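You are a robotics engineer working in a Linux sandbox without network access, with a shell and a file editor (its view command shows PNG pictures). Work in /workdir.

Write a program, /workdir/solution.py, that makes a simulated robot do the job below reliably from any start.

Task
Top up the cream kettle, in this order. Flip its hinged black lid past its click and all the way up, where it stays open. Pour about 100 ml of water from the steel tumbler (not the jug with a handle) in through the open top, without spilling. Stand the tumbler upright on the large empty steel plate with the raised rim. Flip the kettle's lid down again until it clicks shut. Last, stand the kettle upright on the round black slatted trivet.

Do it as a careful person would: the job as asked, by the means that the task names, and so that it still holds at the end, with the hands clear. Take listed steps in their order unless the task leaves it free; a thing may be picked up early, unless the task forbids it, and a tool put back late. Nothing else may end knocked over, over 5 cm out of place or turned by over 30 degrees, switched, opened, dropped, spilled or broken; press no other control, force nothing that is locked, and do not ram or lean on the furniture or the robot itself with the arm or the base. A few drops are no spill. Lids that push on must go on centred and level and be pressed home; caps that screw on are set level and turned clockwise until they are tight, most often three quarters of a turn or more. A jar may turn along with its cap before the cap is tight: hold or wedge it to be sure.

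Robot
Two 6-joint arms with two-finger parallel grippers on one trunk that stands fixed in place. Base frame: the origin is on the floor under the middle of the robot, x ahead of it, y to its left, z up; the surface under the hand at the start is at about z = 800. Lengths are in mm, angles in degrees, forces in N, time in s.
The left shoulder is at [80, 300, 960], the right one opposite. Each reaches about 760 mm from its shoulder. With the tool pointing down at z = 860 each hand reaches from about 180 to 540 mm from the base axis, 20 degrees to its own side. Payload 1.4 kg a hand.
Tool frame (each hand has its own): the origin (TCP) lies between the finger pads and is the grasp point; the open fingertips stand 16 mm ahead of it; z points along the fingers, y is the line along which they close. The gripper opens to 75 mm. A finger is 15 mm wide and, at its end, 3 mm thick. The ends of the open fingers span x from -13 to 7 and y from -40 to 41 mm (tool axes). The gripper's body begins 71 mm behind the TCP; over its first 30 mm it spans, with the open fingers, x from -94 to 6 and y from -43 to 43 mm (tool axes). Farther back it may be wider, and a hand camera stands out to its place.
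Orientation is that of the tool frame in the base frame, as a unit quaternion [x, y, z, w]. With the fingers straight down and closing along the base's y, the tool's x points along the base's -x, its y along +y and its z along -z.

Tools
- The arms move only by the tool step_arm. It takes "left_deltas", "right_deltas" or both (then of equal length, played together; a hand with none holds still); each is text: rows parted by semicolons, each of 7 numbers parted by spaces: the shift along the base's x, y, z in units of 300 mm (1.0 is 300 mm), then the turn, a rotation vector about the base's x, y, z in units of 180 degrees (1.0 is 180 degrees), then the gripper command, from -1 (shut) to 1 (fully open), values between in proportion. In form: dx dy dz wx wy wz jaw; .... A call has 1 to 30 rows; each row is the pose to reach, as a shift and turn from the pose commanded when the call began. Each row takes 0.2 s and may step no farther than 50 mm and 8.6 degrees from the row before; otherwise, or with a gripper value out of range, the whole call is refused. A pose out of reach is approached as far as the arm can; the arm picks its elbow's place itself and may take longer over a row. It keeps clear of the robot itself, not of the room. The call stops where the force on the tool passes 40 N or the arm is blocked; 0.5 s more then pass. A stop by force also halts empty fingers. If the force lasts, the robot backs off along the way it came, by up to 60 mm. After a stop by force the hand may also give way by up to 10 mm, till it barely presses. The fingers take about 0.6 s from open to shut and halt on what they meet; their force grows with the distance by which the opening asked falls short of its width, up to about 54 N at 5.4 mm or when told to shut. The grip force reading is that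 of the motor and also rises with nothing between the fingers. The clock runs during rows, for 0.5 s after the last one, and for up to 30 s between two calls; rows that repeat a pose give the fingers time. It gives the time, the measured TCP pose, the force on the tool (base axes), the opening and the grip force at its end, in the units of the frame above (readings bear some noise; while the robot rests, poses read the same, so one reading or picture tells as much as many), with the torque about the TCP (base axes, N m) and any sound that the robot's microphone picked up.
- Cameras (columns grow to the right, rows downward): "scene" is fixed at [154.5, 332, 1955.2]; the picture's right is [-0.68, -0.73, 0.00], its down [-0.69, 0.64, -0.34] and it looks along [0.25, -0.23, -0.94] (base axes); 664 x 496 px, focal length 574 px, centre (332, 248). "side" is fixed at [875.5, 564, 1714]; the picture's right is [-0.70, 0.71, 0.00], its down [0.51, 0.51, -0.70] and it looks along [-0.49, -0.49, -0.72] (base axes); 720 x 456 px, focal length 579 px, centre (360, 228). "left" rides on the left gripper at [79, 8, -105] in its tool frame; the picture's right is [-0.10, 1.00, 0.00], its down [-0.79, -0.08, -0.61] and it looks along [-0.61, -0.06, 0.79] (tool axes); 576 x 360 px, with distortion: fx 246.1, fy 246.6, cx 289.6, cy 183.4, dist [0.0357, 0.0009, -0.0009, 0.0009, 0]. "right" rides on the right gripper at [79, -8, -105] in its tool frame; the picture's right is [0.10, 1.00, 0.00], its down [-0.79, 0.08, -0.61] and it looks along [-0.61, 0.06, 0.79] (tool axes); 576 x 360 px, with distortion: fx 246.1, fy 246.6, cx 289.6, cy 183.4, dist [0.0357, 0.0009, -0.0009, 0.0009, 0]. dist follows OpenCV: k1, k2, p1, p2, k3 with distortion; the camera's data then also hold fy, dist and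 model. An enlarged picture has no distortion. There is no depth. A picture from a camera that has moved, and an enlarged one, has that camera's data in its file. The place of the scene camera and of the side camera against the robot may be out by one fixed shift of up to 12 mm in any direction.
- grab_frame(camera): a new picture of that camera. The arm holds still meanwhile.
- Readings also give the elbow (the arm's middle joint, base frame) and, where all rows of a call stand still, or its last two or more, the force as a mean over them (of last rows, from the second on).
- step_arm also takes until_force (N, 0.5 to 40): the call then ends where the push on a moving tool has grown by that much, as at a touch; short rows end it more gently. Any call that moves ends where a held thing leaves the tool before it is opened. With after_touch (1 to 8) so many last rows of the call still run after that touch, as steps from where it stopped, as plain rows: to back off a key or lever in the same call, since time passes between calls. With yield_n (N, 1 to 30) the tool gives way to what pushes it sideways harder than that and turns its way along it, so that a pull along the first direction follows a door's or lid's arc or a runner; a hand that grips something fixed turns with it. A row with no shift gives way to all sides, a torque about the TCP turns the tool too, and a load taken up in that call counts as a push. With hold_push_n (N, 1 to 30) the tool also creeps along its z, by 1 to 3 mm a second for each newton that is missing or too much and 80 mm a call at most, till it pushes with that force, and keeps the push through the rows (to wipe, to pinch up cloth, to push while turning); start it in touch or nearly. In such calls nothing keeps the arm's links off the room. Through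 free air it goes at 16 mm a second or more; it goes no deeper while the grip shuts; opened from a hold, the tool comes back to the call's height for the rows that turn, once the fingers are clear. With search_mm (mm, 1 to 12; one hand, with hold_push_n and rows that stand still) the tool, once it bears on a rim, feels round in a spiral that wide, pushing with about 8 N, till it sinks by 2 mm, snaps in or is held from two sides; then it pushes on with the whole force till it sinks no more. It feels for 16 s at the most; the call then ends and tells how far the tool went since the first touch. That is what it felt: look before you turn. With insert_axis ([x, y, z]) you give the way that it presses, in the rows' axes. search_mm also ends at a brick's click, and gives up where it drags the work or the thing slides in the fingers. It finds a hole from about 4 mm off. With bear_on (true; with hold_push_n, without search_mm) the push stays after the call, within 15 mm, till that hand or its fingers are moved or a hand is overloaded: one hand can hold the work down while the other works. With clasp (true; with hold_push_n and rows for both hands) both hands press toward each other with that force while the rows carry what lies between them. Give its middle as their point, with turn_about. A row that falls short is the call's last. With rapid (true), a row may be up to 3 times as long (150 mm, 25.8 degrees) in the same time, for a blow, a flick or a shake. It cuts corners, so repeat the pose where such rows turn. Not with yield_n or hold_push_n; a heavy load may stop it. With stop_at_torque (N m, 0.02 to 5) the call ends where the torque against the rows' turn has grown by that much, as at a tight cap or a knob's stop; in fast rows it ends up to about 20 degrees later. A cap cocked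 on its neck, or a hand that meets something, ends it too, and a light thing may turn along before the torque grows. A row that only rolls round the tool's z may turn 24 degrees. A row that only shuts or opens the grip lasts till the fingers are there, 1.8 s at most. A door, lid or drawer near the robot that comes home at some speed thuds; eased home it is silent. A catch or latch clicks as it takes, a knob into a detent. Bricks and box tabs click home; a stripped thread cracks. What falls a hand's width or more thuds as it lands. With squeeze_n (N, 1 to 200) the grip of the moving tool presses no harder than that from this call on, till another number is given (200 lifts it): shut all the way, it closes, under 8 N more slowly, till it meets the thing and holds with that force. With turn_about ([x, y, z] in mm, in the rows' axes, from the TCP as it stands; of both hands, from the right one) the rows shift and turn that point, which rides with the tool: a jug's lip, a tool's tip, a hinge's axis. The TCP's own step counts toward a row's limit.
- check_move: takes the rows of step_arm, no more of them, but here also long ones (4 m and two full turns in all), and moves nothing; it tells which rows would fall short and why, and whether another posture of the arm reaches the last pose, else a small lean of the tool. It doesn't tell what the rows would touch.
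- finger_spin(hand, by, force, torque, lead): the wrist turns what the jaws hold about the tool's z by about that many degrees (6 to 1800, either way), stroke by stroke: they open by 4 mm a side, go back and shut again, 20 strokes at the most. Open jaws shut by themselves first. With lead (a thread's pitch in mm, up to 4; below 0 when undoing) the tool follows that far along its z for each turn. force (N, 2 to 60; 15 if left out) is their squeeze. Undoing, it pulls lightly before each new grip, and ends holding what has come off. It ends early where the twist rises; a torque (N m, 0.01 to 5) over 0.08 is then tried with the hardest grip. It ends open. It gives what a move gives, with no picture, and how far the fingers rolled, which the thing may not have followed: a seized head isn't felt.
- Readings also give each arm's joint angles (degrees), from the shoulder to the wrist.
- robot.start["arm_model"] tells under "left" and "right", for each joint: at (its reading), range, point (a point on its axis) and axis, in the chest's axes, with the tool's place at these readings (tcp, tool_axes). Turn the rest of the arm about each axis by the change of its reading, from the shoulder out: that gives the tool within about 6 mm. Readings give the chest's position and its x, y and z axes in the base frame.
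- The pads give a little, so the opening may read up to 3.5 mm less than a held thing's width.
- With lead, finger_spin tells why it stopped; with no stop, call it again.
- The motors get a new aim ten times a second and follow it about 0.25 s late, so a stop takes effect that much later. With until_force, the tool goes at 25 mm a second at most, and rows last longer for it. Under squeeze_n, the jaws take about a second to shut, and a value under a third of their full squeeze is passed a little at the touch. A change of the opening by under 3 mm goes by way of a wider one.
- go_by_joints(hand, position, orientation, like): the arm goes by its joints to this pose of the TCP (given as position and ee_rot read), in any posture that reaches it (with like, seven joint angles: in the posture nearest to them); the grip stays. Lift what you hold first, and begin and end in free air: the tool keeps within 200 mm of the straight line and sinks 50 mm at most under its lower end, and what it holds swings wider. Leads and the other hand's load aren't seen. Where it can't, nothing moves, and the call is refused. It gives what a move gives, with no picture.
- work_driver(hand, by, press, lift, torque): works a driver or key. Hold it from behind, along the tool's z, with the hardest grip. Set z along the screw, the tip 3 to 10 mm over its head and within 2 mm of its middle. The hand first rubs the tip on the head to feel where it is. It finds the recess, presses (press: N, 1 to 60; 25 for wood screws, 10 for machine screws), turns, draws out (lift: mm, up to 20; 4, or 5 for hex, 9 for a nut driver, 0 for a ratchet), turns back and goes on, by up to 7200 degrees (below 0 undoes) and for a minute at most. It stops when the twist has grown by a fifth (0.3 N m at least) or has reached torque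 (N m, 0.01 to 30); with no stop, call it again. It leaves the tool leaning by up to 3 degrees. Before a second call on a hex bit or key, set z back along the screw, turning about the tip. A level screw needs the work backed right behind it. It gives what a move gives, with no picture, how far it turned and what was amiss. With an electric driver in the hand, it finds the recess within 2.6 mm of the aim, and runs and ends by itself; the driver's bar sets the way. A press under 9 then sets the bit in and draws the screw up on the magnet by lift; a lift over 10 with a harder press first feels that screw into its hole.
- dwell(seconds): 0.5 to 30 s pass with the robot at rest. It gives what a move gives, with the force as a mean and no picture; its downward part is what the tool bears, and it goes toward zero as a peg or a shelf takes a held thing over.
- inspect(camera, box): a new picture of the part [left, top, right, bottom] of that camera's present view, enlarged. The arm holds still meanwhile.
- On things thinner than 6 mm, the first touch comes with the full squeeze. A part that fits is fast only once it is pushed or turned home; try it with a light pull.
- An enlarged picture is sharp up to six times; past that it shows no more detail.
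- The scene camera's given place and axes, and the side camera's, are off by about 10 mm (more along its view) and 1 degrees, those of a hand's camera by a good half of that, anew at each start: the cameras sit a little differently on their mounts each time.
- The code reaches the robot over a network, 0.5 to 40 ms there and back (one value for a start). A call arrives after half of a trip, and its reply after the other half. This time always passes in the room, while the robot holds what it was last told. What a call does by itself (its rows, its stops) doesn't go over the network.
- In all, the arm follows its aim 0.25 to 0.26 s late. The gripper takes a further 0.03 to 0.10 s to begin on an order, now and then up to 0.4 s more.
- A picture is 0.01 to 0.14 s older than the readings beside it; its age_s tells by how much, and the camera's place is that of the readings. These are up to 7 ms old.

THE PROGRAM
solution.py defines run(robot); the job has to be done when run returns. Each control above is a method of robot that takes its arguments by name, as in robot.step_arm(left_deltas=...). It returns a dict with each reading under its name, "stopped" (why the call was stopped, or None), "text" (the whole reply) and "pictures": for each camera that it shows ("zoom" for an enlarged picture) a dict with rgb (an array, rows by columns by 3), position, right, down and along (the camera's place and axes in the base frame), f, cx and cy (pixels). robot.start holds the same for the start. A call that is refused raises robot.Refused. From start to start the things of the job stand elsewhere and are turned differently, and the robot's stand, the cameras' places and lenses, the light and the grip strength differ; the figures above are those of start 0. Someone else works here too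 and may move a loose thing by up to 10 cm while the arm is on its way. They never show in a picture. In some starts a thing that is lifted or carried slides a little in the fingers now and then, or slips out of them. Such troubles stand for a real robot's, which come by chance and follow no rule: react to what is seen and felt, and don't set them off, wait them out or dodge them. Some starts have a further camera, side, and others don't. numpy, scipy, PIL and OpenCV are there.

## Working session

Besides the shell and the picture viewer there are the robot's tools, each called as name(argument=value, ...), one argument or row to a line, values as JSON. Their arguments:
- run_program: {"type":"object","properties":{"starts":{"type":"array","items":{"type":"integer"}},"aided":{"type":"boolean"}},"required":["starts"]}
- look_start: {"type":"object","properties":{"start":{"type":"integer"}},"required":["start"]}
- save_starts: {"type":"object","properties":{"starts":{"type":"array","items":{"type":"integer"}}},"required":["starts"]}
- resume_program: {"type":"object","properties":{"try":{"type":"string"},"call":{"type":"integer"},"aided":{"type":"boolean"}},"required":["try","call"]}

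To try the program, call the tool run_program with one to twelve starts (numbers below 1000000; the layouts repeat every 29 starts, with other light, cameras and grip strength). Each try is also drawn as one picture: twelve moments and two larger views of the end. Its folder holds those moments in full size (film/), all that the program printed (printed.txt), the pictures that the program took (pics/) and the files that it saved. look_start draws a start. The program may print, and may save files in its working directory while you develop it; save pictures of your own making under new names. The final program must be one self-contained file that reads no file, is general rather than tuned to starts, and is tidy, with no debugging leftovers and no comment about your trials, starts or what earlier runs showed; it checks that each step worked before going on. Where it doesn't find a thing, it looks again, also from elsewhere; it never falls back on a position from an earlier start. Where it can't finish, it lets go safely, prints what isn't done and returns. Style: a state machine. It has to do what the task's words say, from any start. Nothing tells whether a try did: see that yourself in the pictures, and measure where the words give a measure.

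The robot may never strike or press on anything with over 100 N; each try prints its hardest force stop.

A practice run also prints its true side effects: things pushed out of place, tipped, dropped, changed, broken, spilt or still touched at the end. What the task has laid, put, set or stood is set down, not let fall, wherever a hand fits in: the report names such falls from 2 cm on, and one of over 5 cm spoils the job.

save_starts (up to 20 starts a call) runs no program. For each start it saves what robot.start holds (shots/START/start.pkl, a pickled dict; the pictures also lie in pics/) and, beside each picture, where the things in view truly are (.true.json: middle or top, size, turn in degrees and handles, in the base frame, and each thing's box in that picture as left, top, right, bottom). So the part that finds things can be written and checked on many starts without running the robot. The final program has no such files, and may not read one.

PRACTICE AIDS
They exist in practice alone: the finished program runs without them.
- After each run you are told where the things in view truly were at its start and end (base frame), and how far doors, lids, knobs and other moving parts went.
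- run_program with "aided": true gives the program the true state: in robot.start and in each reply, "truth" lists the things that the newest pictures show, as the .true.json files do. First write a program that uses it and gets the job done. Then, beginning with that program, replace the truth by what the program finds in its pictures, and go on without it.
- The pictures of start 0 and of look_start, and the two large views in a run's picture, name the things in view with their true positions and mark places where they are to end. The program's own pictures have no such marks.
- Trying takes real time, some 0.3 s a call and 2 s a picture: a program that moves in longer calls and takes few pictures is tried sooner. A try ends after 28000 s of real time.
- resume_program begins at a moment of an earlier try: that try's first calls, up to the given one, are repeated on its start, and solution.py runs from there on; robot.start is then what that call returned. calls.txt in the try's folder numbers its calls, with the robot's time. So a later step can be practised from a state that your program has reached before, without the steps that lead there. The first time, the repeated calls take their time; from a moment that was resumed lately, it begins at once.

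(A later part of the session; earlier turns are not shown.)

```bash
cd /workdir && cat src/g_plans.py src/e_arm.py src/f_room.py
```

```text
# ---------------------------------------------------------------- choosing grips

LID_SWING = 92.0        # the soft wrist has to be led past the lid's stop
CARRY_HEIGHT = 48.0
KETTLE_WEIGHT = 15.0    # with the joints' friction under it


@dataclass
class Check:
    """A pose that an arm has to reach, the clearance that is ample there, and what it may touch."""
    room: Room
    arm: Arm
    pose: Pose
    ample: float
    touch: tuple = ()
    gap: float = None

    def margin(self):
        return self.arm.margin(self.pose)

    def clearance(self):
        return self.room.clearance(self.arm, self.pose, self.touch, self.gap)


@dataclass
class Grasp:
    """How an arm takes hold of a thing: from near, opened to gap, it goes to pose and shuts to one of the widths."""
    arm: Arm
    name: str
    near: Pose
    pose: Pose
    gap: float
    widths: tuple

    def placed(self, frame):
        return replace(self, near=frame @ self.near, pose=frame @ self.pose)

    def checks(self, room, ample, touch):
        return [Check(room, self.arm, pose, ample, touch, self.gap) for pose in (self.pose, self.near)]

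    def holds(self):
        return self.widths[0] < self.arm.gap < self.widths[1]


def shortage(value, ample):
    return 100.0 * max(1 - value / ample, 0.0) ** 2


def best_plan(options, what, ample_margin=25.0):
    """Of options (cost, checks, plan) the one with the most room to spare, as (cost, plan)."""
    ranked = [(cost + shortage(min(check.margin() for check in checks), ample_margin), checks, plan)
              for cost, checks, plan in options if all(check.margin() > 3 for check in checks)]
    least, best = np.inf, None
    for cost, checks, plan in sorted(ranked, key=lambda option: option[0]):
        worst = 0.0
        for check in checks:
            if cost + worst >= least:
                break
            lack = shortage(check.clearance(), check.ample)
            worst = max(worst, lack if lack < 60 else np.inf)
        if cost + worst < least:
            least, best = cost + worst, plan
            best_plan.kept = what, least, checks  #D
    if best is None:
        raise OutOfReach(f"no way was found to {what}")
    return least, best


def cost_of(planner, *arguments):
    try:
        return planner(*arguments)[0]
    except OutOfReach:
        return np.inf


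def azimuths(arm, point, step=10):
    """Directions from which an arm may come at a point, each with how far it is from straight."""
    return [(bearing(point - arm.base) + aside, abs(aside)) for aside in range(-80, 81, step)]


def knob_grasp(arm, kettle, azimuth, pitch, angle=0.0):
    """The grasp of the knob at a lid angle; azimuth and pitch are those over the lid."""
    lid = kettle @ lid_pose(angle)
    pose = lid @ Pose(KNOB, tool(azimuth, pitch)) @ Pose((4, 0, -4))
    return Grasp(arm, "kettle", backed(pose, 52).shifted(20 * lid.R[:, 2]), pose, 56.0, (16, 29))


def plan_lid(room, first, last):
    """Grasps of the knob along the lid's swing between two angles. It may swivel between the pads."""
    kettle = room.poses["kettle"]
    angles = np.linspace(first, last, 13)
    rooms = [room.imagined(lid=angle) for angle in angles[::4]]

    def swing(arm, azimuth, pitches, angles):
        return [knob_grasp(arm, kettle, azimuth - kettle.yaw, np.interp(angle, (0, LID_OPEN), pitches), angle)
                for angle in angles]

    def options():
        for arm in room.arms:
            for (azimuth, aside), shut, raised in product(azimuths(arm, kettle.p), (28, 38, 50), (38, 50, 65)):
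                way = swing(arm, azimuth, (shut, raised), angles[::4])
                checks = [check for grasp, trial in zip(way, rooms) for check in grasp.checks(trial, 18, ("lid",))]
                yield 0.05 * aside + 0.3 * abs(shut - 38) + 0.4 * abs(raised - shut), checks, (arm, azimuth, (shut, raised))

    cost, plan = best_plan(options(), "swing the lid")
    return cost, swing(*plan, angles)


def sweep_cost(room, turn):
    """How near the handle and the switch come to other things when the kettle is turned on the spot."""
    kettle, cost = room.poses["kettle"], 0.06 * abs(turn)
    poses = [kettle.turned(angle * Z) for angle in np.linspace(0, turn, int(abs(turn) / 6) + 2)]
    for name, price in (("tumbler", np.inf), ("plate", np.inf), ("trivet", 25.0)):
        gaps = [room.distance(name, np.insert(pose(JUTTING), 3, 0.0, 1)) for pose in poses]
        if min(gaps) < min(12.0, gaps[0] - 2):
            cost += price
    return cost + 8.0 * any(15 < pose.yaw < 60 for pose in poses)


def plan_turn(room, turn):
    """Grasps of the knob that turn the kettle on the spot, by as much of a turn as one stroke gives."""
    kettle = room.poses["kettle"]

    def options():
        fewest = int(abs(turn) / 105) + 1
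        for strokes in (fewest, fewest + 1, fewest + 3):
            rooms = [room.imagined(kettle.turned(angle * Z)) for angle in np.linspace(0, turn / strokes, 5)]
            for arm in room.arms:
                for (azimuth, aside), pitch in product(azimuths(arm, kettle.p, 20), (40, 52)):
                    way = [knob_grasp(arm, trial.poses["kettle"], azimuth - kettle.yaw - turn / strokes / 2, pitch)
                           for trial in rooms]
                    checks = [check for grasp, trial in zip(way, rooms) for check in grasp.checks(trial, 18, ("lid",))]
                    yield 20.0 * (strokes - fewest) + 0.05 * aside + 0.3 * (pitch - 40), checks, way

    return best_plan(options(), "turn the kettle")


def body_grasp(arm):
    """The grasp round the tumbler's body, in the tumbler's frame, whose x points away from the arm.

    The rim is wider than the jaws open. Only the fingers' straight edges fit under it, so the hand
    comes from the side, with its camera on top.
    """
    pose = Pose(R=rot(-75 * arm.side * Z)) @ Pose((4, 0, 53), tool(0, 44, 180))
    return Grasp(arm, "tumbler", pose.shifted(25 * Z - 62 * heading(-75 * arm.side)), pose, 75.0, (55, 73))


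def rim_grasp(arm, pitch):
    """The like that pinches the tumbler's wall. It reaches farther, but holds less surely."""
    height, roll = 104.0 - 0.46 * pitch, 22.0 - 0.25 * pitch
    pose = Pose((1.0, 33.0 * arm.side, height), rot(-roll * arm.side * X) @ tool(0, pitch))
    return Grasp(arm, "tumbler", pose.shifted(50 * Z - 8 * X), pose, 36.0, (3, 15))


def tumbler_load(hold, weight=0.0):
    held = hold.pose.shifted(Z).inverse()
    return Load("tumbler", held, held(38 * Z), np.mean(hold.widths), weight)


def plan_tumbler(room, hold, foot):
    """The frame in which the tumbler is taken from a place with a hold, or set down there."""
    def options():
        for azimuth, aside in azimuths(hold.arm, foot, 8):
            spot = Pose(foot, rot(azimuth * Z))
            checks = hold.placed(spot).checks(room, 20, ("tumbler", "plate", "counter"))
            yield 0.1 * aside + 0.3 * max(abs(azimuth) - 25, 0), checks, spot

    return best_plan(options(), "reach the tumbler's place")


def pouring(kettle, arm, azimuth, direction, rise, forward, tilt):
    """The hand that tilts the tumbler toward a direction, with its lip over the kettle's mouth.

    The lip is raised by rise, and kept off the lid by being so far forward, toward the spout.
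    At a small tilt the arm reaches less far, so the lip begins over the mouth's near side.
    """
    height = MOUTH + rise + np.interp(tilt, (0, 25, 45, 70, 90), (96, 85, 40, 14, 5))
    outward = (kettle.p - arm.base) * (1, 1, 0)
    nearer = np.clip(length(outward) - 530, 0, 55) * np.interp(tilt, (32, 55), (1, 0))
    lip = kettle((-forward, 0, height)) - 15 * heading(direction) - nearer * unit(outward)
    upright = Pose(lip - TUMBLER_HEIGHT * Z - LIP_RADIUS * heading(direction), rot(azimuth * Z))
    return upright.turned(tilt * heading(direction + 90), lip) @ arm.load.pose.inverse()


def plan_pour(room, arm):
    """Azimuth, direction, rise and forward for pouring."""
    kettle = room.poses["kettle"]

    def options():
        for (azimuth, aside), way, rise, forward in product(azimuths(arm, kettle.p), range(90, 171, 10),
                                                            (22, 37), (5, 18)):
            plan = azimuth, azimuth - way * arm.side, rise, forward
            checks = [Check(room, arm, pouring(kettle, arm, *plan, tilt), 27) for tilt in (32, 70, 55, 42)]
            yield 0.05 * aside + 0.1 * abs(way - 140) + 0.4 * (rise - 22) + 0.3 * (forward - 5), checks, plan

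    return best_plan(options(), "pour", 16.0)


def plan_hold(room, arm, to_pour=True):
    """The hold with which an arm takes the tumbler, pours and reaches the plate, as (cost, hold)."""
    least, best = np.inf, None
    for cost, hold in ((0, body_grasp(arm)), (200, rim_grasp(arm, 45)), (235, rim_grasp(arm, 39)), (290, rim_grasp(arm, 33))):
        steps = [(plan_tumbler, room, hold, room.poses[name].p) for name in ("tumbler", "plate")]
        for step in [(plan_pour, room, arm.holding(tumbler_load(hold, 2.4)))] * to_pour + steps:
            if cost < least:
                cost += cost_of(*step)
        if cost < least:
            least, best = cost, hold
    if best is None:
        raise OutOfReach("no way was found to handle the tumbler")
    return least, best


def handle_grasp(arm, pose):
    return Grasp(arm, "kettle", backed(pose, 70).turned(8 * arm.side * Z), pose, 60.0, (19, 31))


def bar_grip(arm, azimuth):
    """A level hand with one pad flat on the handle's sloping top bar and one under it, in the kettle's frame.

    Held anywhere else, the full kettle twists between the pads.
    """
    return Pose(TOP_BAR, tool(-azimuth * arm.side, 0, 94 * arm.side)) @ Pose((-6, 0, 17))


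def kettle_load(held, weight):
    return Load("kettle", held, held(CENTRE_OF_MASS), 25.0, weight)


def raised(spot):
    return Pose((*spot.p[:2], COUNTER + CARRY_HEIGHT), spot.R)


def plan_carry(room, foot):
    """The grasp that carries the kettle to a place, and the kettle's pose there. The less the arm sags, the better."""
    kettle = room.poses["kettle"]
    upright = room.resting("kettle", kettle)

    def sag(arm, pose):
        q = arm.joints(pose)
        return length(arm.true_pose(q + arm.sag(q, KETTLE_WEIGHT), arm.error).p - pose.p)

    def options():
        for arm, azimuth, turn in product(room.arms, (112, 118, 124), range(-30, 31, 5)):
            grip = bar_grip(arm, azimuth)
            spot = Pose(foot, upright.R).turned((bearing(foot - arm.base) - bearing(kettle.p - arm.base) + turn) * Z)
            take, leave = handle_grasp(arm, kettle @ grip), handle_grasp(arm, spot @ grip)
            laden = arm.holding(kettle_load(grip.inverse(), KETTLE_WEIGHT))
            checks = (take.checks(room, 12, ("kettle", "lid")) + leave.checks(room.imagined(spot), 12, ("kettle", "lid"))
                      + [Check(room, laden, raised(upright).toward(raised(spot), share) @ grip, 15) for share in (0, 0.5, 1)])
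            yield 0.5 * (sag(laden, take.pose) + sag(laden, leave.pose)) + 0.7 * abs(azimuth - 118), checks, (take, spot)

    return best_plan(options(), "carry the kettle", 14.0)


def work_cost(room, arm):
    """How tight it is to work the lid, and for an arm to take the tumbler and pour."""
    try:
        return plan_hold(room.imagined(lid=LID_OPEN), arm)[0] + plan_lid(room, 0, LID_SWING)[0]
    except OutOfReach:
        return np.inf


def best_turn(room, cost, step):
    """The turn of the kettle on the spot that gives the least cost(room), as (cost, turn)."""
    kettle, best = room.poses["kettle"], (cost(room), 0)
    if kettle.tilt > UPRIGHT and best[0] < np.inf:
        return best
    for turn in range(step, 360, step):
        price, turn = min((20.0 + sweep_cost(room, way), way) for way in (turn, turn - 360))
        if price < best[0]:
            best = min(best, (price + cost(room.imagined(kettle.turned(turn * Z))), turn), key=lambda way: way[0])
    return best


def better_place(room, arm):
    """A free place for the kettle, a little nearer to an arm, where the work is least tight, as (cost, place)."""
    kettle = room.poses["kettle"]
    front = min(pose.p[0] for name, pose in room.poses.items() if name != "tumbler")
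    places = []
    for back, aside in product((0, 50), (0, 50, 100)):
        foot = np.array([max(kettle.p[0] - back, front), kettle.p[1] + aside * arm.side, COUNTER])
        trial = room.imagined(Pose(foot, kettle.R))
        if all(trial.apart("kettle", name) > least for name, least in (("tumbler", 150), ("plate", 230), ("trivet", 200))):
            yaws = range(-120, 121, 30)
            places.append((min(work_cost(trial.imagined(standing(*foot[:2], yaw)), arm) for yaw in yaws), *foot))
    least, *foot = min(places, default=(np.inf,))
    return least, np.array(foot)


# ---------------------------------------------------------------- arms

JOINT_RANGE = np.array([(-140, 140), (-88, 118), (25, 175), (-88, 88), (-88, 88), (-118, 118)], float)
STIFFNESS = np.radians([80e3, 80e3, 80e3, 10e3, 10e3, 10e3])    # N mm to the degree
FRICTION = np.array([0.12, 0.25, 0.35, 0.32, 0.17, 0.17])       # degrees by which a joint trails
LOAD_FRICTION = 0.06
FINGER_CLOUD = cloud(skin(finger_shape()), 9)


def tool(azimuth, pitch, roll=0.0):
    """Axes of a hand that points along an azimuth and so far below level."""
    return rot(azimuth * Z) @ rot((90 + pitch) * Y) @ rot(roll * Z)


def backed(pose, distance):
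    return pose.shifted(-distance * pose.R[:, 2])


def span(a, b):
    """Length of a move, with a turn counted as the way that a point 300 mm out goes."""
    return max(length(b.p - a.p), 5.3 * length(turn_of(b.R @ a.R.T)))


def steps_between(a, b, longest):
    count = int(span(a, b) / longest) + 1
    return [a.toward(b, (k + 1) / count) for k in range(count)]


def string_of_balls(a, b, radius, count):
    return np.insert(np.linspace(a, b, count), 3, radius, 1)


@dataclass
class Load:
    """What a hand holds: its pose and its centre of mass in the tool frame, and the gap it leaves."""
    name: str
    pose: Pose
    centre: np.ndarray
    gap: float
    weight: float = 0.0


class Arm:
    """One arm. Its poses are true ones: readings corrected by joint offsets and a small shift."""

    def __init__(self, robot, name):
        self.robot, self.name = robot, name
        self.side = 1.0 if name == "left" else -1.0
        self.base = np.array([60.0, 300.0 * self.side, 960.0])
        self.park = Pose((245.0, 300.0 * self.side, 1080.0), tool(0, 40))
        self.error = self.offsets = np.zeros(9)
        self.lean = np.zeros(6)
        self.load = None
        self.mount = None
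        self.jaw = 75.0
        self.read(robot.start)
        self.first_reading = self.reading
        self.aim = self.reading         # where the hand is meant to be
        self.command = self.reading     # the order for that, from which the next rows count
        self.sent = self.reading        # what the robot has been told in all, corrections included

    def holding(self, load):
        """This arm as it would be with a load, for planning."""
        other = copy.copy(self)
        other.load, other.gap = load, load.gap
        return other

    def read(self, reply):
        self.reading = Pose(reply[self.name + "_position"],
                            Rotation.from_quat(reply[self.name + "_ee_rot"]).as_matrix())
        self.q = self.solve(self.reading)
        self.gap = reply[self.name + "_finger_gap"]

    def solve(self, pose):
        wrist = pose.p - 166.3 * pose.R[:, 2] - 44 * pose.R[:, 0] - self.base
        swing = np.arctan2(wrist[1], wrist[0])
        c, s = np.cos(swing), np.sin(swing)
        R = np.array([[c, s, 0], [-s, c, 0], [0, 0, 1]]) @ pose.R
        pitch = np.arctan2(-R[2, 2], R[0, 2]) + np.pi / 2
        out, up = np.hypot(wrist[0], wrist[1]) - 20 - 74 * np.sin(pitch), wrist[2] - 74 * np.cos(pitch)
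        bend = np.arccos(np.clip((out ** 2 + up ** 2 - 264 ** 2 - 252.2 ** 2) / (2 * 264 * 252.2), -1, 1))
        shoulder = np.arctan2(out, up) - np.arctan2(252.2 * np.sin(bend), 264 + 252.2 * np.cos(bend))
        elbow = bend + np.radians(13.76)
        return np.degrees([swing, shoulder, elbow, pitch - shoulder - elbow,
                           -np.arcsin(np.clip(R[1, 2], -1, 1)), np.arctan2(R[1, 0], R[1, 1])])

    def chain(self, q):
        """Places and axes of the joints, and the pose of the tool."""
        out, across = heading(q[0]), heading(q[0] + 90)
        pitches = np.radians([q[1], q[1] + q[2] - 13.76, q[1] + q[2] + q[3]])[:, None]
        links = np.sin(pitches) * out + np.cos(pitches) * Z
        places = np.cumsum([self.base, 20 * out, 264 * links[0], 252.2 * links[1], 74 * links[2], 0 * Z], 0)
        wrist = np.array([np.cross(across, links[2]), across, links[2]]).T
        R = wrist @ rot(q[4] * X) @ rot(q[5] * Z)
        axes = np.array([Z, across, across, across, wrist[:, 0], R[:, 2]])
        return places, axes, Pose(places[5] + 166.3 * R[:, 2] + 44 * R[:, 0], R)

    def true_pose(self, q, error):
        return self.chain(q + error[:6])[2].shifted(error[6:])

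    @property
    def pose(self):
        return self.true_pose(self.q, self.error)

    def joints(self, pose):
        return self.solve(pose.shifted(-self.error[6:])) - self.error[:6]

    def sag(self, q, weight):
        """How far the joints give under the load."""
        if not weight:
            return np.zeros(6)
        places, axes, hand = self.chain(q)
        return weight * np.cross(axes, hand(self.load.centre) - places)[:, 2] / STIFFNESS

    def margin(self, pose):
        """Degrees left to the nearest joint limit."""
        q = self.joints(pose)
        ends = np.array([q, q + self.sag(q, self.load.weight if self.load else 0)])
        return min((ends - JOINT_RANGE[:, 0]).min(), (JOINT_RANGE[:, 1] - ends).min())

    def balls(self, pose):
        """Balls that wrap the arm, the gripper's body and the camera, without the fingers."""
        places, axes, _ = self.chain(self.solve(pose))
        return np.vstack([
            string_of_balls(places[1], places[2], 45, 7), string_of_balls(places[2], places[3], 40, 8),
            string_of_balls(places[3], places[4], 40, 3),
            string_of_balls(places[4], places[4] - 60 * axes[4], 42, 3),
            string_of_balls(places[4], pose((-44, 0, -105)), 40, 3),
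            string_of_balls(pose((-72, -35, -80)), pose((-16, -35, -80)), 26, 3),
            string_of_balls(pose((-72, 35, -80)), pose((-16, 35, -80)), 26, 3),
            string_of_balls(pose((5, 0, -125)), pose((65, 8 * self.side, -112)), 12, 5),
            [[*pose((84, 8 * self.side, -112)), 22]]])

    def order_for(self, q, weight):
        """The pose to command so that the soft joints come to rest at q."""
        sag = self.sag(q, weight)
        return self.chain(q + sag + self.lean * (FRICTION + LOAD_FRICTION * np.abs(sag)))[2]

    def follow(self, poses, speed=140.0, weight=None, touching=False):
        """Go smoothly through poses. Gives the sounds heard.

        In free air a move begins from where the hand is, so that errors do not add up. In touch
        it begins from the last aim, so that forces do not add up.
        """
        borne = self.load.weight if self.load else 0.0
        weight = borne if weight is None else weight
        if not touching:
            self.aim, self.command = self.pose, self.order_for(self.q, borne)
        way = sum(span(a, b) for a, b in zip([self.aim, *poses], poses))
        orders = self.leg(poses, int(max(way / (0.2 * speed), abs(weight - borne))) + 2, weight)
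        return self.send(orders + orders[-1:])

    def leg(self, poses, rows, weight):
        """Orders that lead the aim through poses in so many rows, while the weight borne changes evenly."""
        borne = self.load.weight if self.load else 0.0
        poses = [self.aim, *poses]
        marks = np.cumsum([0.0] + [span(a, b) + 1e-6 for a, b in zip(poses, poses[1:])])
        q = self.joints(self.aim)
        orders = [self.order_for(q, borne)]
        for time in np.arange(1, rows + 1) / rows:
            place = np.interp(marks[-1] * time ** 2 * (3 - 2 * time), marks, range(len(poses)))
            k = min(int(place), len(poses) - 2)
            before, q = q, self.joints(poses[k].toward(poses[k + 1], place - k))
            self.lean = np.clip(self.lean + (q - before) / 0.15, -1, 1)
            orders += steps_between(orders[-1], self.order_for(q, borne + time * (weight - borne)), 44)
        self.aim = poses[-1]
        if self.load:
            self.load.weight = weight
        return orders[1:]

    def send(self, orders, **options):
        heard = ""
        for first in range(0, len(orders), 30):
            part = orders[first:first + 30]
            rows = [(*(pose.p - self.command.p) / 300, *turn_of(pose.R @ self.command.R.T) / 180,
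                     self.jaw / 37.5 - 1) for pose in part]
            text = ";".join(" ".join(f"{value:.6f}" for value in row) for row in rows)
            reply = self.robot.step_arm(**{self.name + "_deltas": text}, **options)
            self.read(reply)
            self.sent = self.sent.nudged(np.array(rows[-1][:6]) * np.repeat((300, 180), 3))
            self.command = part[-1]
            heard += str(reply.get("heard", ""))
            note_move(self, reply)  #D
            if reply["stopped"]:
                self.aim, self.command, self.sent = self.pose, self.reading, self.reading
                raise Trouble(f"the {self.name} arm was stopped: {reply['stopped']}")
        return heard

    def settle(self, pose, within=2.0, tries=3):
        """Correct the hand's pose in free air till it is near enough."""
        for _ in range(tries):
            if length(self.pose.p - pose.p) < within and span(self.pose, pose) < 2.5 * within:
                return
            self.follow([pose], speed=50)

    def creep(self, start, goal, shares=(0.4, 0.75, 1.0), speed=50.0):
        """Go along a line in legs, each of which makes up for the error of the one before."""
        for share in shares:
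            self.follow([start.toward(goal, share)], speed)

    def relax(self):
        """Stop pushing, pulling and bearing: command the pose in which the hand is."""
        self.command, self.lean = self.sent, np.zeros(6)
        self.send(steps_between(self.sent, self.reading, 12))
        self.aim = self.true_pose(self.solve(self.command), self.error)
        if self.load:
            self.load.weight = 0.0

    def set_jaw(self, gap, squeeze=200):
        self.jaw = gap
        self.send([self.command] * 3, squeeze_n=squeeze)


# ---------------------------------------------------------------- what is where

TREES = {name: cKDTree(cloud(shape, 5)) for name, shape in {**SHAPES, "lid": LID}.items()}
CARRIED = {"tumbler": cloud(SHAPES["tumbler"], 14), "kettle": cloud(SHAPES["kettle"], 24)}
JUTTING = cloud(HANDLE + SWITCH, 10)
BASES = {"tumbler": ("plate", PLATE_FLOOR), "kettle": ("trivet", TRIVET_TOP)}


class Room:
    """The known places of the things, and the free space that they leave to the arms."""

    def __init__(self, arms):
        self.arms = arms
        self.poses = {}
        self.lid = 0.0

    def imagined(self, kettle=None, lid=None):
        """This room with the kettle or its lid elsewhere, for planning."""
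        other = copy.copy(self)
        other.poses = {**self.poses, "kettle": kettle or self.poses["kettle"]}
        other.lid = self.lid if lid is None else lid
        return other

    def shape(self, name):
        return kettle_shape(self.lid) if name == "kettle" else SHAPES[name]

    def placed(self, name):
        for arm in self.arms:
            if arm.load and arm.load.name == name:
                return self.shape(name).placed(arm.pose @ arm.load.pose)
        return self.shape(name).placed(self.poses[name])

    def resting(self, name, pose):
        """A thing's pose, set upright on what lies under it."""
        base, height = BASES.get(name, (None, 0.0))
        on_base = base in self.poses and length((pose.p - self.poses[base].p)[:2]) < 75
        return standing(pose.p[0], pose.p[1], pose.yaw, COUNTER + height * on_base)

    def apart(self, name, other):
        return length((self.poses[name].p - self.poses[other].p)[:2])

    def bears(self, base, within=75.0):
        """Whether the plate or the trivet has its thing standing on it, so near to its middle."""
        return any(base == under and {name, base} <= self.poses.keys() and self.apart(name, base) < within
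                   for name, (under, _) in BASES.items())

    def distance(self, name, balls):
        pose = self.poses["kettle"] @ lid_pose(self.lid) if name == "lid" else self.poses[name]
        return (TREES[name].query(pose.inverse()(balls[:, :3]), distance_upper_bound=95)[0] - balls[:, 3]).min()

    def clearance(self, arm, pose, touch=(), gap=None):
        """Free space round an arm and its load; fingers and load may meet what touch names."""
        gap = arm.gap if gap is None else gap
        tips = [(FINGER_CLOUD + gap / 2 * Y) * (1, side, 1) for side in (1, -1)]
        if arm.load:
            tips.append(arm.load.pose(CARRIED[arm.load.name]))
        body = arm.balls(pose)
        whole = np.vstack([body, np.insert(pose(np.vstack(tips)), 3, 0.0, 1)])
        names = [name for name in self.poses if not (arm.load and arm.load.name == name)]
        names += ["lid"] * ("kettle" in names)
        gaps = [self.distance(name, body if name in touch else whole) for name in names
                if not (name == "tumbler" and name in touch)]
        if "counter" not in touch:
            gaps.append((whole[:, 2] - whole[:, 3]).min() - COUNTER)
        for other in self.arms:
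            if other.name != arm.name:
                balls = other.balls(other.pose)
                balls = np.vstack([balls, [*other.pose((-30, 0, -30)), 65]])
                gaps.append((length(whole[:, None, :3] - balls[:, :3]) - whole[:, 3:] - balls[:, 3]).min() - 15)
        return min(min(gaps), 50.0)

    def route(self, arm, goal, start=None):
        """Waypoints to a goal that keep clear of things and keep a load upright."""
        start = start or arm.pose
        ends = [(pose, self.clearance(arm, pose) - 3, min(arm.margin(pose) - 1, 3)) for pose in (start, goal)]
        floor = min(start.p[2], goal.p[2])

        def passable(a, b, wanted):
            poses = steps_between(a, b, 25)
            return (all(arm.margin(pose) > min(end[2] for end in ends) for pose in poses)
                    and all(self.clearance(arm, pose) > min(wanted, *(room + 0.15 * length(pose.p - end.p)
                                                                      for end, room, _ in ends))
                            for pose in poses[::3] + poses))

        detours = []
        for share, rise, pull, swing in product((0.5, 0.15, 0.85, 0.0, 1.0), (0, 50, 110, 180, 260),
                                                (0, 70, 150, -70), (0, 35, -35)):
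            via = start.toward(goal, share)
            via = via.shifted(rise * Z - pull * heading(bearing(via.p - arm.base))).turned(swing * Z)
            detours.append([via, goal])
        if not arm.load:
            joints = np.linspace(arm.solve(start), arm.solve(goal), 7)[1:-1]
            for rise in (0, 60, 130):
                detours.append([arm.chain(q)[2].shifted(rise * Z) for q in joints] + [goal])
            for back, rise in product((0, 60), (0, 60, 150)):
                detours.append([backed(start, back).shifted(rise * Z), arm.park,
                                backed(goal, back).shifted(rise * Z), goal])
        detours = [way for way in detours if min(pose.p[2] for pose in way) >= floor - 1]
        detours.sort(key=lambda way: sum(span(a, b) + length(b.p - a.p) for a, b in zip([start] + way, way)))
        for wanted in (35, 20):
            for way in detours:
                if all(passable(a, b, wanted) for a, b in zip([start] + way, way)):
                    return way
        raise Trouble(f"the {arm.name} arm has no free way")
```

```bash
cd /workdir && cat src/i_eyes.py src/h_search.py src/c_shapes.py
```

```text
@dataclass
class Finding:
    """A thing's pose (and lid angle) in a view, the share of its outline in view, and of that the share on edges."""
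    view: View
    pose: Pose
    lid: float
    share: float
    support: float


class Eyes:
    """Keeps the room's picture of the things, and the arms' errors, true to what the cameras show."""

    SURE = 0.5      # share of an outline that lies on edges when the thing is really there

    def __init__(self, robot, room):
        self.robot, self.room = robot, room
        self.frames = {name: View(picture) for name, picture in robot.start["pictures"].items()}
        self.scene = self.frames["scene"].pose
        self.usual = dict.fromkeys(SHAPES, 0.0)     # the support that each thing had when first found

    def picture(self, camera, pose, points=None, balls=()):
        """A new view from a camera that stands at pose, enlarged round some points."""
        frame = self.frames[camera].from_pose(pose)
        if points is None:
            return View(self.robot.grab_frame(camera=camera)["pictures"][camera], balls).from_pose(pose)
        uv = np.clip(frame.project(points), 0, frame.size)
        pad = 25 * frame.scale(points.mean(0))
        half = np.clip(((np.ptp(uv, axis=0) / 2 + pad) / frame.size).max(), 1 / 12, 1 / 2) * frame.size
        middle = np.clip((uv.min(0) + uv.max(0)) / 2, half, frame.size - half)
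        corners = [int(round(value)) for value in (*(middle - half), *(middle + half))]
        return View(self.robot.inspect(camera=camera, box=corners)["pictures"]["zoom"], balls).from_pose(pose)

    def look(self, points=None, arm=None):
        """A view from overhead, or from an arm's camera."""
        balls = np.vstack([other.balls(other.pose) for other in self.room.arms if other is not arm]) + (0, 0, 0, 6)
        if arm:
            return self.picture(arm.name, arm.pose @ arm.mount, points, balls)
        return self.picture("scene", self.scene, points, balls)

    def cover(self, *names):
        """All that may hide the things named."""
        room = self.room
        return joined([(fingers(arm.gap) + PALM).placed(arm.pose) for arm in room.arms]
                      + [room.placed(name) for name in room.poses if name not in names])

    def survey(self):
        """Find all things, and the overhead camera's true pose from them and the robot's own stand."""
        given, spread = self.frames["scene"].pose, [3, 3, 3, 0.6, 0.6, 0.6]
        wide = self.look().from_pose(given)
        error, _ = fit(lambda x: [(wide.from_pose(given.nudged(x)), STAND, None)],
                       [0, 0, 0, *aim_error(wide, STAND, None, 24)], spread, (12, 8, 5, 3), np.zeros(6), 800)
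        self.scene = given.nudged(error)
        self.room.poses.clear()
        findings = {name: self.find(name, wide=wide.from_pose(self.scene)) for name in SHAPES}
        views = {name: finding.view for name, finding in findings.items() if finding}
        found = dict(self.room.poses)
        parts = {name: (self.room.shape(name), self.cover(name)) for name in views}

        def poses(x):
            return {name: slid(found[name], x[6 + 3 * k:]) for k, name in enumerate(views)}

        def scene(x):
            camera = given.nudged(x)
            return [(wide.from_pose(camera), STAND, None)] + [
                (views[name].from_pose(camera), parts[name][0].placed(pose), parts[name][1])
                for name, pose in poses(x).items()]

        x, support = fit(scene, [*error] + [0, 0, 0] * len(views), spread + [20, 20, 5] * len(views),
                         (3, 2, 1.5, 1, 1), np.zeros(6 + 3 * len(views)), 800)
        self.scene = given.nudged(x)
        self.room.poses.update(poses(x))
        self.usual.update(zip(views, support[1:]))
        note("survey", x[:6], support * 100); [note_pose("  ", n, p) for n, p in self.room.poses.items()]  #D

    def measure(self, name, pose, arm=None, any_turn=False):
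        """Fit a standing thing near a pose."""
        shape, cover, lid = self.room.shape(name), self.cover(name), self.room.lid
        pose = self.room.resting(name, pose)
        view = self.look(pose(KETTLE_BOUNDS if name == "kettle" else shape.points), arm)
        if name == "kettle":
            pose, support, lid = fit_kettle(view, pose, lid, cover, any_turn)
            shape = kettle_shape(lid)
        else:
            pose, support = fit_standing(view, shape, pose, cover)
        placed = shape.placed(pose)
        share = len(Outline(view, placed, 200, cover)) / max(len(Outline(view.unhidden(), placed, 200, border=-1000)), 1)
        note_pose("measure", name, pose, "lid", lid, "sup", support, "share", share); note_fit(name, [(view, placed, cover)])  #D
        return Finding(view, pose, lid, share, support)

    def accept(self, name, finding):
        self.room.poses[name], self.room.lid = finding.pose, finding.lid
        return finding

    def convincing(self, name, finding, share_of_usual=0.75):
        return finding.support > max(self.SURE, share_of_usual * self.usual[name])

    def find(self, name, arm=None, wide=None):
        """Search for a thing all over a view."""
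        for score, pose in candidates(wide or self.look(arm=arm), name, self.room.shape(name), self.cover(name))[:3]:
            note("candidate", name, score)  #D
            finding = self.measure(name, pose, arm, any_turn=True)
            if self.convincing(name, finding) and finding.share > 0.25:
                return self.accept(name, finding)
        return None

    def check(self, name):
        """See whether a thing is where it was, else search for it. Tells whether its place is known."""
        if name not in self.room.poses:
            return bool(self.find(name))
        here = self.measure(name, self.room.poses[name])
        if here.share < 0.4:
            return here.support > self.SURE or bool(self.find(name)) or self.room.bears(name)
        if self.convincing(name, here, 0.9):
            return bool(self.accept(name, here))
        return bool(self.find(name) or here.support > self.SURE and self.accept(name, here))

    def confirm(self, name):
        """Make sure, as far as it shows from overhead, that a thing has not been moved."""
        pose = self.room.poses[name]
        here = self.measure(name, pose)
        turned = name == "kettle" and (abs(wrap(here.pose.yaw - pose.yaw)) > 5
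                                       or here.share > 0.7 and abs(here.lid - self.room.lid) > 15)
        if here.share > 0.2 and (turned or length(here.pose.p - pose.p) > 6 or not self.convincing(name, here, 0.65)):
            raise Moved(f"the {name} has been moved")

    def water(self, least_clearness):
        """Millilitres in the standing tumbler, or None if the water's edge does not show so clearly."""
        pose = self.room.poses["tumbler"]
        level, clearness = water_level(self.look(pose(SHAPES["tumbler"].points)), pose)
        note("water", level, clearness, water_volume(level))  #D
        return water_volume(level) if clearness > least_clearness else None

    def weak_side(self):
        """The sum of the directions in which the trivet lacks a foot on the counter."""
        pose = self.room.poses["trivet"]
        view = self.look(pose(circles([(125, 0)])[0]))
        outer = np.sign(pose.p[1] - self.room.poses["kettle"].p[1]) * Y
        return sum(hanging_feet(view, pose, self.room.placed("kettle"), (-X, outer)), 0 * Z)

    def calibrate_mount(self, arm):
        """Find where a hand's camera sits, from the outlines of the fingers."""
        given = arm.first_reading.inverse() @ self.frames[arm.name].pose
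        shots = []
        for gap in (20, 75):
            arm.set_jaw(gap)
            tips = fingers(75).points
            shots.append((self.picture(arm.name, given, tips[tips[:, 2] > -40]), fingers(arm.gap), PALM))
        arm.mount = self.fit_mount(given, shots)

    def fit_mount(self, given, shots):
        def scene(x):
            return [(view.from_pose(given.nudged(x)), shape, cover) for view, shape, cover in shots]

        x, support = fit(scene, [*-best_shift(shots, 28), 0, 0, 0], [4] * 3 + [0.2] * 3,
                         (4, 3, 2, 1.5, 1, 0.7, 0.5), np.zeros(6))
        note("mount", x, support * 100); note_fit("mount", scene(x)[1:])  #D
        if support.min() < self.SURE:
            raise Trouble("a hand's camera does not show the fingers clearly")
        return given.nudged(x)

    def camera_pose(self, arm, view):
        """Where a hand's camera stood, from the things in its view, and the support for that."""
        hand = (fingers(arm.gap) + PALM).placed(arm.pose)
        things = joined(self.room.placed(name) for name in self.room.poses)
        view = view.from_pose(view.pose.turned(aim_error(view, self.room.placed("kettle"), hand, 42)))
        motion, support = fit_freely(view, things, hand, self.room.poses["kettle"](100 * Z), 4.0, 2.0)
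        note("camera", arm.name, motion.p, np.array([support * 100])); note_fit("camera", [(view, things.placed(motion), hand)])  #D
        return motion.inverse() @ view.pose, support

    def calibrate_joints(self, arm, sightings):
        """Find an arm's joint offsets from its camera's true poses; a sighting is (joints, pose)."""
        target = self.room.poses["kettle"](100 * Z)

        def misses(error):
            rows = [error[:6] / 3, error[6:] / 3]
            for q, seen in sightings:
                camera = arm.true_pose(q, error) @ arm.mount
                rows += [turn_of(camera.R @ seen.R.T) / 0.5, (camera.inverse()(target) - seen.inverse()(target)) / 2]
            return np.concatenate(rows)

        arm.error = arm.offsets = least_squares(misses, np.zeros(9), loss="soft_l1").x
        note("offsets", arm.name, arm.error, "rest", np.abs(misses(arm.error)[9:].reshape(-1, 6)).max(0) * [.5, .5, .5, 2, 2, 2])  #D

    def sight(self, grasp):
        """Trim an arm's error by a close look at the thing that it is about to take."""
        arm, shape, cover = grasp.arm, self.room.placed(grasp.name), self.cover(grasp.name)
        shift, support = fit_shift(self.look(shape.points, arm), shape, cover, grasp.pose.p)
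        note("sight", arm.name, grasp.name, shift, np.array([support * 100]))  #D
        if support < 0.45:
            raise Moved(f"the {grasp.name} is not where it was")
        arm.error = arm.error - np.append(np.zeros(6), shift)

    def see_tumbler(self, arm, fresh):
        """Find how the tumbler lies in the hand. Tells by how many mm or degrees it has slid from a fresh grip."""
        pose, slide, support = fit_held(self.picture(arm.name, arm.mount), fresh, fingers(arm.gap) + PALM)
        note_pose("see_load", "tumbler", arm.pose @ pose, "slide", slide, "sup", support, "gap", arm.gap)  #D
        if support < self.SURE:
            return np.inf
        arm.load.pose = pose
        return slide


# ---------------------------------------------------------------- finding things

ROUND_PART = {**SHAPES, "kettle": kettle_body(0.0) + skin(circles([(0, 200), (58, 200), (0, 210)])),
              "trivet": TRIVET_RING}
KETTLE_BOUNDS = circles([(125, 20), (125, 185), (70, 300)], 12).reshape(-1, 3)
UPRIGHT = 2.0
YAWS = {"kettle": range(0, 360, 8), "trivet": range(0, 180, 6), "tumbler": [0], "plate": [0]}


def peaks(view, field, shape, count):
    """The places on the counter, within the arms' reach, where a round shape agrees best with the edges."""
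    places, scores, shifts = [], [], grid(57, 3)
    for x, y in product(range(380, 750, 117), range(-470, 600, 117)):
        line = Outline(view, shape.placed(standing(x, y)), 160, border=-1000)
        if len(line) > 25:
            places.append(shifts + (x, y, COUNTER))
            scores.append(line.agreement(field, view.project(line.points + shifts[:, None])))
    if not places:
        return
    places, scores = np.vstack(places), np.concatenate(scores)
    for _ in range(count):
        best = places[scores.argmax()]
        scores[length(places - best) < 25] = -1
        yield best


def candidates(view, name, shape, cover=None):
    """Likely poses of a thing in a wide picture, the best first, each with its score."""
    field, shifts, found = view.edge_field(1.0), grid(8, 2), []
    for place in peaks(view, field, ROUND_PART[name], 5):
        tries = []
        for yaw in YAWS[name]:
            pose = Pose(place, rot(yaw * Z))
            line = Outline(view, shape.placed(pose), 400, cover)
            if len(line) > 40:
                scores = line.agreement(field, view.project(line.points + shifts[:, None]))
                tries.append((scores.max() * len(line) / (len(line) + 60), pose.shifted(shifts[scores.argmax()])))
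        found += sorted(tries, key=lambda one: -one[0])[:1]
    return sorted(found, key=lambda one: -one[0])


def likeliest(view, meshes, cover, slack):
    """The index of the mesh whose outline lies best on the edges, give or take so many mm."""
    field = view.edge_field(slack * view.scale(meshes[0].points.mean(0)))
    lines = [Outline(view, mesh, 500, cover) for mesh in meshes]
    return int(np.argmax([line.agreement(field, line.uv[None])[0] if len(line) > 20 else -1 for line in lines]))


def fit_standing(view, shape, pose, cover):
    """The pose, near the one given, in which a standing shape lies on the edges, and its support."""
    line, shifts = Outline(view, shape.placed(pose), 400, cover), grid(21, 1.5)
    if len(line) > 20:
        scores = line.agreement(view.edge_field(view.scale(pose.p)), view.project(line.points + shifts[:, None]))
        pose = pose.shifted(shifts[np.argmax(scores - 0.002 * length(shifts))])
    x, support = fit(lambda x: [(view, shape.placed(slid(pose, x)), cover)], np.zeros(3), (8, 8, 4),
                     (6, 4, 3, 2, 1.5, 1.2), count=600)
    return slid(pose, x), support[0]


def fit_leaning(view, shape, pose, cover):
    """The like for a shape that may lean, from the pose that fits it best standing."""
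    def leaning(x):
        return slid(pose, x).turned((*x[3:], 0), pose(150 * Z))

    x, support = fit(lambda x: [(view, shape.placed(leaning(x)), cover)], np.zeros(5), (8, 8, 4, 5, 5),
                     (14, 10, 8, 6, 4, 3, 2, 1.5, 1.2), count=600)
    return leaning(x), support[0]


def fit_freely(view, mesh, cover, about, shift, turn):
    """The motion, of about so many mm and degrees round a point, that lays a mesh on the edges, and its support."""
    def motion(x):
        return Pose().turned(x[3:], about).shifted(x[:3])

    spread = np.repeat((shift, turn), 3)
    x, support = fit(lambda x: [(view, mesh.placed(motion(x)), cover)], search(view, mesh, cover, about, spread),
                     spread / 2, np.array([1.5, 1, 1]) * view.depth(about) / 180, count=1200)
    return motion(x), support[0]


def fit_shift(view, mesh, cover, point):
    """How far a point of a mesh seems to lie from where it should, and the support for that."""
    shift, support = fit(lambda x: [(view, mesh.placed(Pose(x)), cover)], best_shift([(view, mesh, cover)], 18),
                         (1.5, 1.5, 1.5), (2.5, 1.5, 1.2, 1), np.zeros(3), 700)
    motion, turned_support = fit_freely(view, mesh.placed(Pose(shift)), cover, point + shift, 2.5, 1.2)
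    note_fit("sight", [(view, mesh.placed(Pose(shift)), cover)]); note("turned", support * 100, turned_support, turn_of(motion.R))  #D
    if turned_support > support[0] + 0.1:
        return motion(point + shift) - point, turned_support - 0.1
    return shift, support[0]


def fit_held(view, pose, cover):
    """The pose of a tumbler that may have slid, swivelled or sagged in the fingers, how far it has, and the support."""
    shape, along, up = SHAPES["tumbler"], unit(np.cross(Y, pose.R[:, 2])), pose.R[:, 2]
    field = view.edge_field(1.2 * view.scale(pose(TUMBLER_HEIGHT / 2 * Z)))
    shifts = np.array([a * along - b * up for a, b in product(range(-6, 10, 3), np.arange(-6, 20, 1.5))]) * (1, 0, 1)

    def lying(x):
        return pose.turned(x[3] * along, 0 * Z).turned(x[4] * Y, 0 * Z).shifted(x[:3])

    def guess(turns):
        line = Outline(view, shape.placed(lying([0, 0, 0, *turns])), 300, cover)
        scores = line.agreement(field, view.project(line.points + shifts[:, None]))
        scores -= 0.002 * np.hypot(length(shifts), length(turns))
        return scores.max(), [*shifts[scores.argmax()], *turns]

    guesses = sorted(map(guess, product(range(-6, 10, 3), range(-20, 17, 4))), reverse=True)[:4]
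    fits = [fit(lambda x: [(view, shape.placed(lying(x)), cover)], x, (5, 2, 5, 3, 5), (4, 3, 2, 1.5, 1.2), count=600)
            for _, x in guesses]
    x, support = max(fits, key=lambda one: one[1][0] - 0.002 * length(one[0]))
    note("pinched", x); note_fit("load", [(view, shape.placed(lying(x)), cover)])  #D
    return lying(x), max(-x[:3] @ up, length(x[3:])), support[0]


def lid_angle(view, kettle, expected, cover):
    """The lid's angle, judged by the edges that the rest of the kettle does not account for."""
    body = SHAPES["kettle"].placed(kettle)
    scale = view.scale(kettle(HINGE))
    field, taken = view.edge_field(scale), cKDTree(Outline(view.unhidden(), body, 1200).uv)

    def evidence(angle):
        line = Outline(view, LID.placed(kettle @ lid_pose(angle)), 500, cover + body)
        line.keep(taken.query(line.uv)[0] > 4 * scale)
        if len(line) < 20:
            return 0.0
        seen = line.agreement(field, line.uv + scale * grid(1.5, 1.5)[:, None, :2]).max()
        return seen * len(line) / (len(line) + 15) + 0.1 * (angle in (0, LID_OPEN))

    scores = {angle: evidence(angle) for angle in np.arange(0.0, LID_OPEN + 1, 2)}
    return max(scores, key=scores.get) if max(scores.values()) > 0.25 else expected


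def fit_kettle(view, pose, lid, cover, any_turn):
    """The kettle's pose, its support and its lid's angle."""
    def refit(pose, lid):
        pose, _ = fit_standing(view, kettle_shape(lid), pose, cover)
        lid = lid_angle(view, pose, lid, cover)
        return (*fit_standing(view, kettle_shape(lid), pose, cover), lid)

    best = refit(pose, lid)
    if any_turn and best[1] < 0.78:
        ways = [(best[0].turned(yaw * Z), angle) for yaw in range(0, 360, 5) for angle in (0.0, LID_OPEN)]
        other = refit(*ways[likeliest(view, [kettle_shape(angle).placed(way) for way, angle in ways], cover, 2.5)])
        if other[1] > best[1] + 0.05:
            best = other
    leaning, support = fit_leaning(view, kettle_shape(lid), best[0], cover)
    note("lean", leaning.tilt, support - best[1]) if leaning.tilt > 1 else None  #D
    if leaning.tilt > UPRIGHT and support > best[1] + 0.04:
        return leaning, support, lid_angle(view, leaning, lid, cover)
    return best


def hanging_feet(view, trivet, cover, sides):
    """The directions of those of the trivet's feet that stand on or beyond the counter's edge on some sides."""
    feet, field = [heading(trivet.yaw + angle) for angle in TRIVET_FEET], view.edge_field(1.0)
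    hidden = cv2.convexHull(view.project(cover.points).astype(np.int32))
    for thickness in (cv2.FILLED, 15):
        cv2.drawContours(field, [hidden], 0, (0, 0), thickness)
    for outward in sides:
        foot, along = max(feet, key=lambda foot: foot @ outward), np.cross(Z, outward)
        insets = np.arange(45, TRIVET_FOOT_RADIUS * foot @ outward + 2, 0.5)[:, None, None] * outward
        scores = []
        for side in (1, -1):
            uv = view.project(trivet.p + insets + np.arange(80, 125, 2)[:, None] * side * along)
            du, dv = unit(uv[0, -1] - uv[0, 0])
            scores.append((sample(field, uv) @ (dv * dv - du * du, -2 * du * dv)).mean(1).max())
        note("edge", outward, np.array(scores) * 100)  #D
        if max(scores) > 0.35:
            yield foot


# ---------------------------------------------------------------- shapes

# The kettle's frame stands on its axis, with x toward the handle and the hinge.
HINGE = np.array([61.7, 0.0, 199.0])
KNOB = np.array([-13.2, 0.0, 222.5])
TOP_BAR = np.array([103.5, 0.0, 179.5])
CENTRE_OF_MASS = np.array([19.0, 0.0, 80.0])
MOUTH = 196.0
LID_OPEN = 82.0
TUMBLER_HEIGHT = 96.0
LIP_RADIUS = 38.0
PLATE_FLOOR = 5.0
TRIVET_TOP = 18.0
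TRIVET_FEET = (22.5, 112.5, 202.5, 292.5)
TRIVET_FOOT_RADIUS = 83.0


def kettle_radius(z):
    return np.interp(z, (16.4, 35, 110, 193), (78.6, 77.6, 69.2, 59.2))


def kettle_body(spout):
    wall = [(kettle_radius(z), z) for z in (16.4, 35, 110, 150, 165, 178, 187, 193, MOUTH)]
    rings = circles([(70, 0)] + wall + [(55.7, MOUTH), (57.2, 184), (0, 149)], 72)
    aside = 180 - np.abs(np.degrees(np.arctan2(rings[..., 1], rings[..., 0])))
    bulge = spout * np.exp(-(aside / 18) ** 2) * np.clip((rings[..., 2] - 149) / 47, 0, 1) ** 2
    rings[..., :2] += unit(rings[..., :2]) * bulge[..., None]
    return skin(rings, (1, 8))


def kettle_window():
    corners = np.array([(x, 0.5 - kettle_radius(z), z) for x, z in ((-14.3, 45), (14.3, 45), (14.3, 146), (-14.3, 146))])
    return skin(np.array([corners, 0 * corners + corners.mean(0)]), (0,))


def kettle_lid():
    dome = circles([(0, 191.3), (52, 191.3), (52, 197), (59, 197), (58, 201), (40, 205.3), (20, 208.5), (0, 209.3)])
    dome[..., 0] = np.maximum(dome[..., 0], -42.2)
    knob = circles([(5, 205), (5, 218.2), (10.4, 218.7), (12.3, 221.2), (12.3, 223.3), (9.4, 226.3), (0, 227.2)], 24)
    return skin(dome) + skin(knob + KNOB[0] * X)


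def trivet_slat(y):
    half = np.sqrt(81 ** 2 - y ** 2)
    return box((-half, y - 4, 13.3), (half, y + 4, 17.3))


def stand_shape():
    a, b = 224.4, 92.3
    return (box((-78.9, -432.8, 795.9), (163.3, 432.8, 858.1))
            + skin(circles([(43.6, 858.1), (43.6, 862.6), (25.5, 862.6), (25.5, 1500)], 24) - 46 * X, (1,))
            + prism([(a, -b), (a, b), (b, a), (-b, a), (-a, b), (-a, -b), (-b, -a), (b, -a)], 0, 45)
            + skin(circles([(84.1, 130), (84.1, 795.9)], 32)))


def finger_shape():
    sections = [(16, -3.9, 5.6, 0.2, 2.7), (12, -8.4, 6.2, 0.1, 3.4), (0, -18.6, 5.9, 0.2, 5.5),
                (-15, -32.5, 6.6, 1.2, 8.5), (-30, -46.2, 6.3, 2.1, 15.3), (-50, -72, 6.1, 3, 23.8),
                (-66, -94, 5, 4, 24.8)]
    rings = np.array([[(x0, y0, z), (x0, y1, z), (x1, y1, z), (x1, y0, z)] for z, x0, x1, y0, y1 in sections])
    return np.concatenate([0 * rings[:1] + rings[0].mean(0), rings])


def fingers(gap):
    rings = finger_shape() + gap / 2 * Y
    return skin(rings) + skin(rings[:, ::-1] * (1, -1, 1))


def lid_pose(angle):
    return Pose().turned(angle * Y, HINGE)


def kettle_shape(lid):
    return SHAPES["kettle"] + LID.placed(lid_pose(lid))


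HANDLE = skin(tube(rounded([(57, 177), (101, 182), (121, 165), (122.6, 113), (126, 60), (105, 42), (72, 37)]), 11.5))
SWITCH = box((97.4, -12, 19), (125.7, 12, 26)).placed(Pose(R=rot(-60.2 * Z)))
LID = kettle_lid()
PALM = box((-95, -75, -100), (7, 75, -56))
STAND = stand_shape()
TRIVET_RING = skin(circles([(80.9, 11.3), (90, 11.3), (90, 16.3), (80.9, 16.3), (80.9, 11.3)], 64))
SHAPES = {
    "kettle": kettle_body(21.3) + kettle_window() + HANDLE + SWITCH,
    "tumbler": skin(circles([(0, 0), (24, 0), (27, 4), (35.5, 91), (39, 95.3), (37.5, TUMBLER_HEIGHT),
                             (35.1, 95), (26, 4), (0, 3)]), (6,)),
    "plate": skin(circles([(96, 0), (105.3, 18), (108.3, 21.6), (104.3, 21), (93.7, 4), (0, 4)], 64), (4,)),
    "trivet": TRIVET_RING + joined(trivet_slat(20.3 * k) for k in range(-3, 4)),
}
```

```bash
cd /workdir && cat dev/build.sh dev/lg; cat /tmp/k1.py; ls; ls runs 2>/dev/null | tail -5
```

```text
#!/bin/bash
# build.sh          : practice build with logging
# build.sh final    : the tidy program
# build.sh FILE     : practice build with FILE's run()
cd /workdir
if [ "$1" = final ]; then cat src/*.py | grep -v '#D$' > solution.py
else cat src/*.py $1 dev/prelude.py > solution.py; fi
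python3 -m py_compile solution.py && rm -rf __pycache__ && wc -l solution.py
#!/bin/bash
# lg RUN [pattern] [width]: the log without moves; RUN is a prefix (024) or an exact folder (024_start1)
ds=/workdir/runs/$1; [ -d $ds ] || ds=$(ls -d /workdir/runs/$1*)
for d in $ds; do echo "## $(basename $d)"; grep -vE "   mv " $d/log.txt | grep -E "${2:-.}" | sed -E 's/ +/ /g' | cut -c1-${3:-170}; grep -A30 Traceback $d/printed.txt | tail -6; done
from looks import *
for r in RUNS:
    if r<'028': continue
    D=run_data(r); L=open(f'/workdir/runs/{r}/log.txt').read().split('\n')
    for i,l in enumerate(L):
        if '===== carry_kettle' in l:
            n=int(l[1:].split()[0]); R=D[n]['read']; h='right' if R['right_finger_gap']<35 else 'left'
            g=[x for x in L[:i] if 'gripped kettle' in x][-1]; B=[nums(x) for x in re.findall(r'\[([-+e\d. ]+)\]',g)]
            mv=[x for x in L[:i] if '   mv ' in x][-1]; p=nums(re.findall(r'\[([-+e\d. ]+)\]',mv)[0]); K=standing(*B[1][:2],B[1][3],B[1][2])
            az=wrap(bearing(read_pose(R,h).R[:,2])-K.yaw); R2=D[n+4]['read']
            print(r,h,'F',R[h+'_gripper_force'],R2[h+'_gripper_force'],'gap',R[h+'_finger_gap'],R2[h+'_finger_gap'],'pushed',(B[1][:4]-B[0][:4])[[0,1,3]],'tcp',K.inverse()(p),'az',round(az))
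dev
pics
runs
shots
solution.py
src
start0
036_start77
036_start79
036_start80
037_start61
037_start80
```

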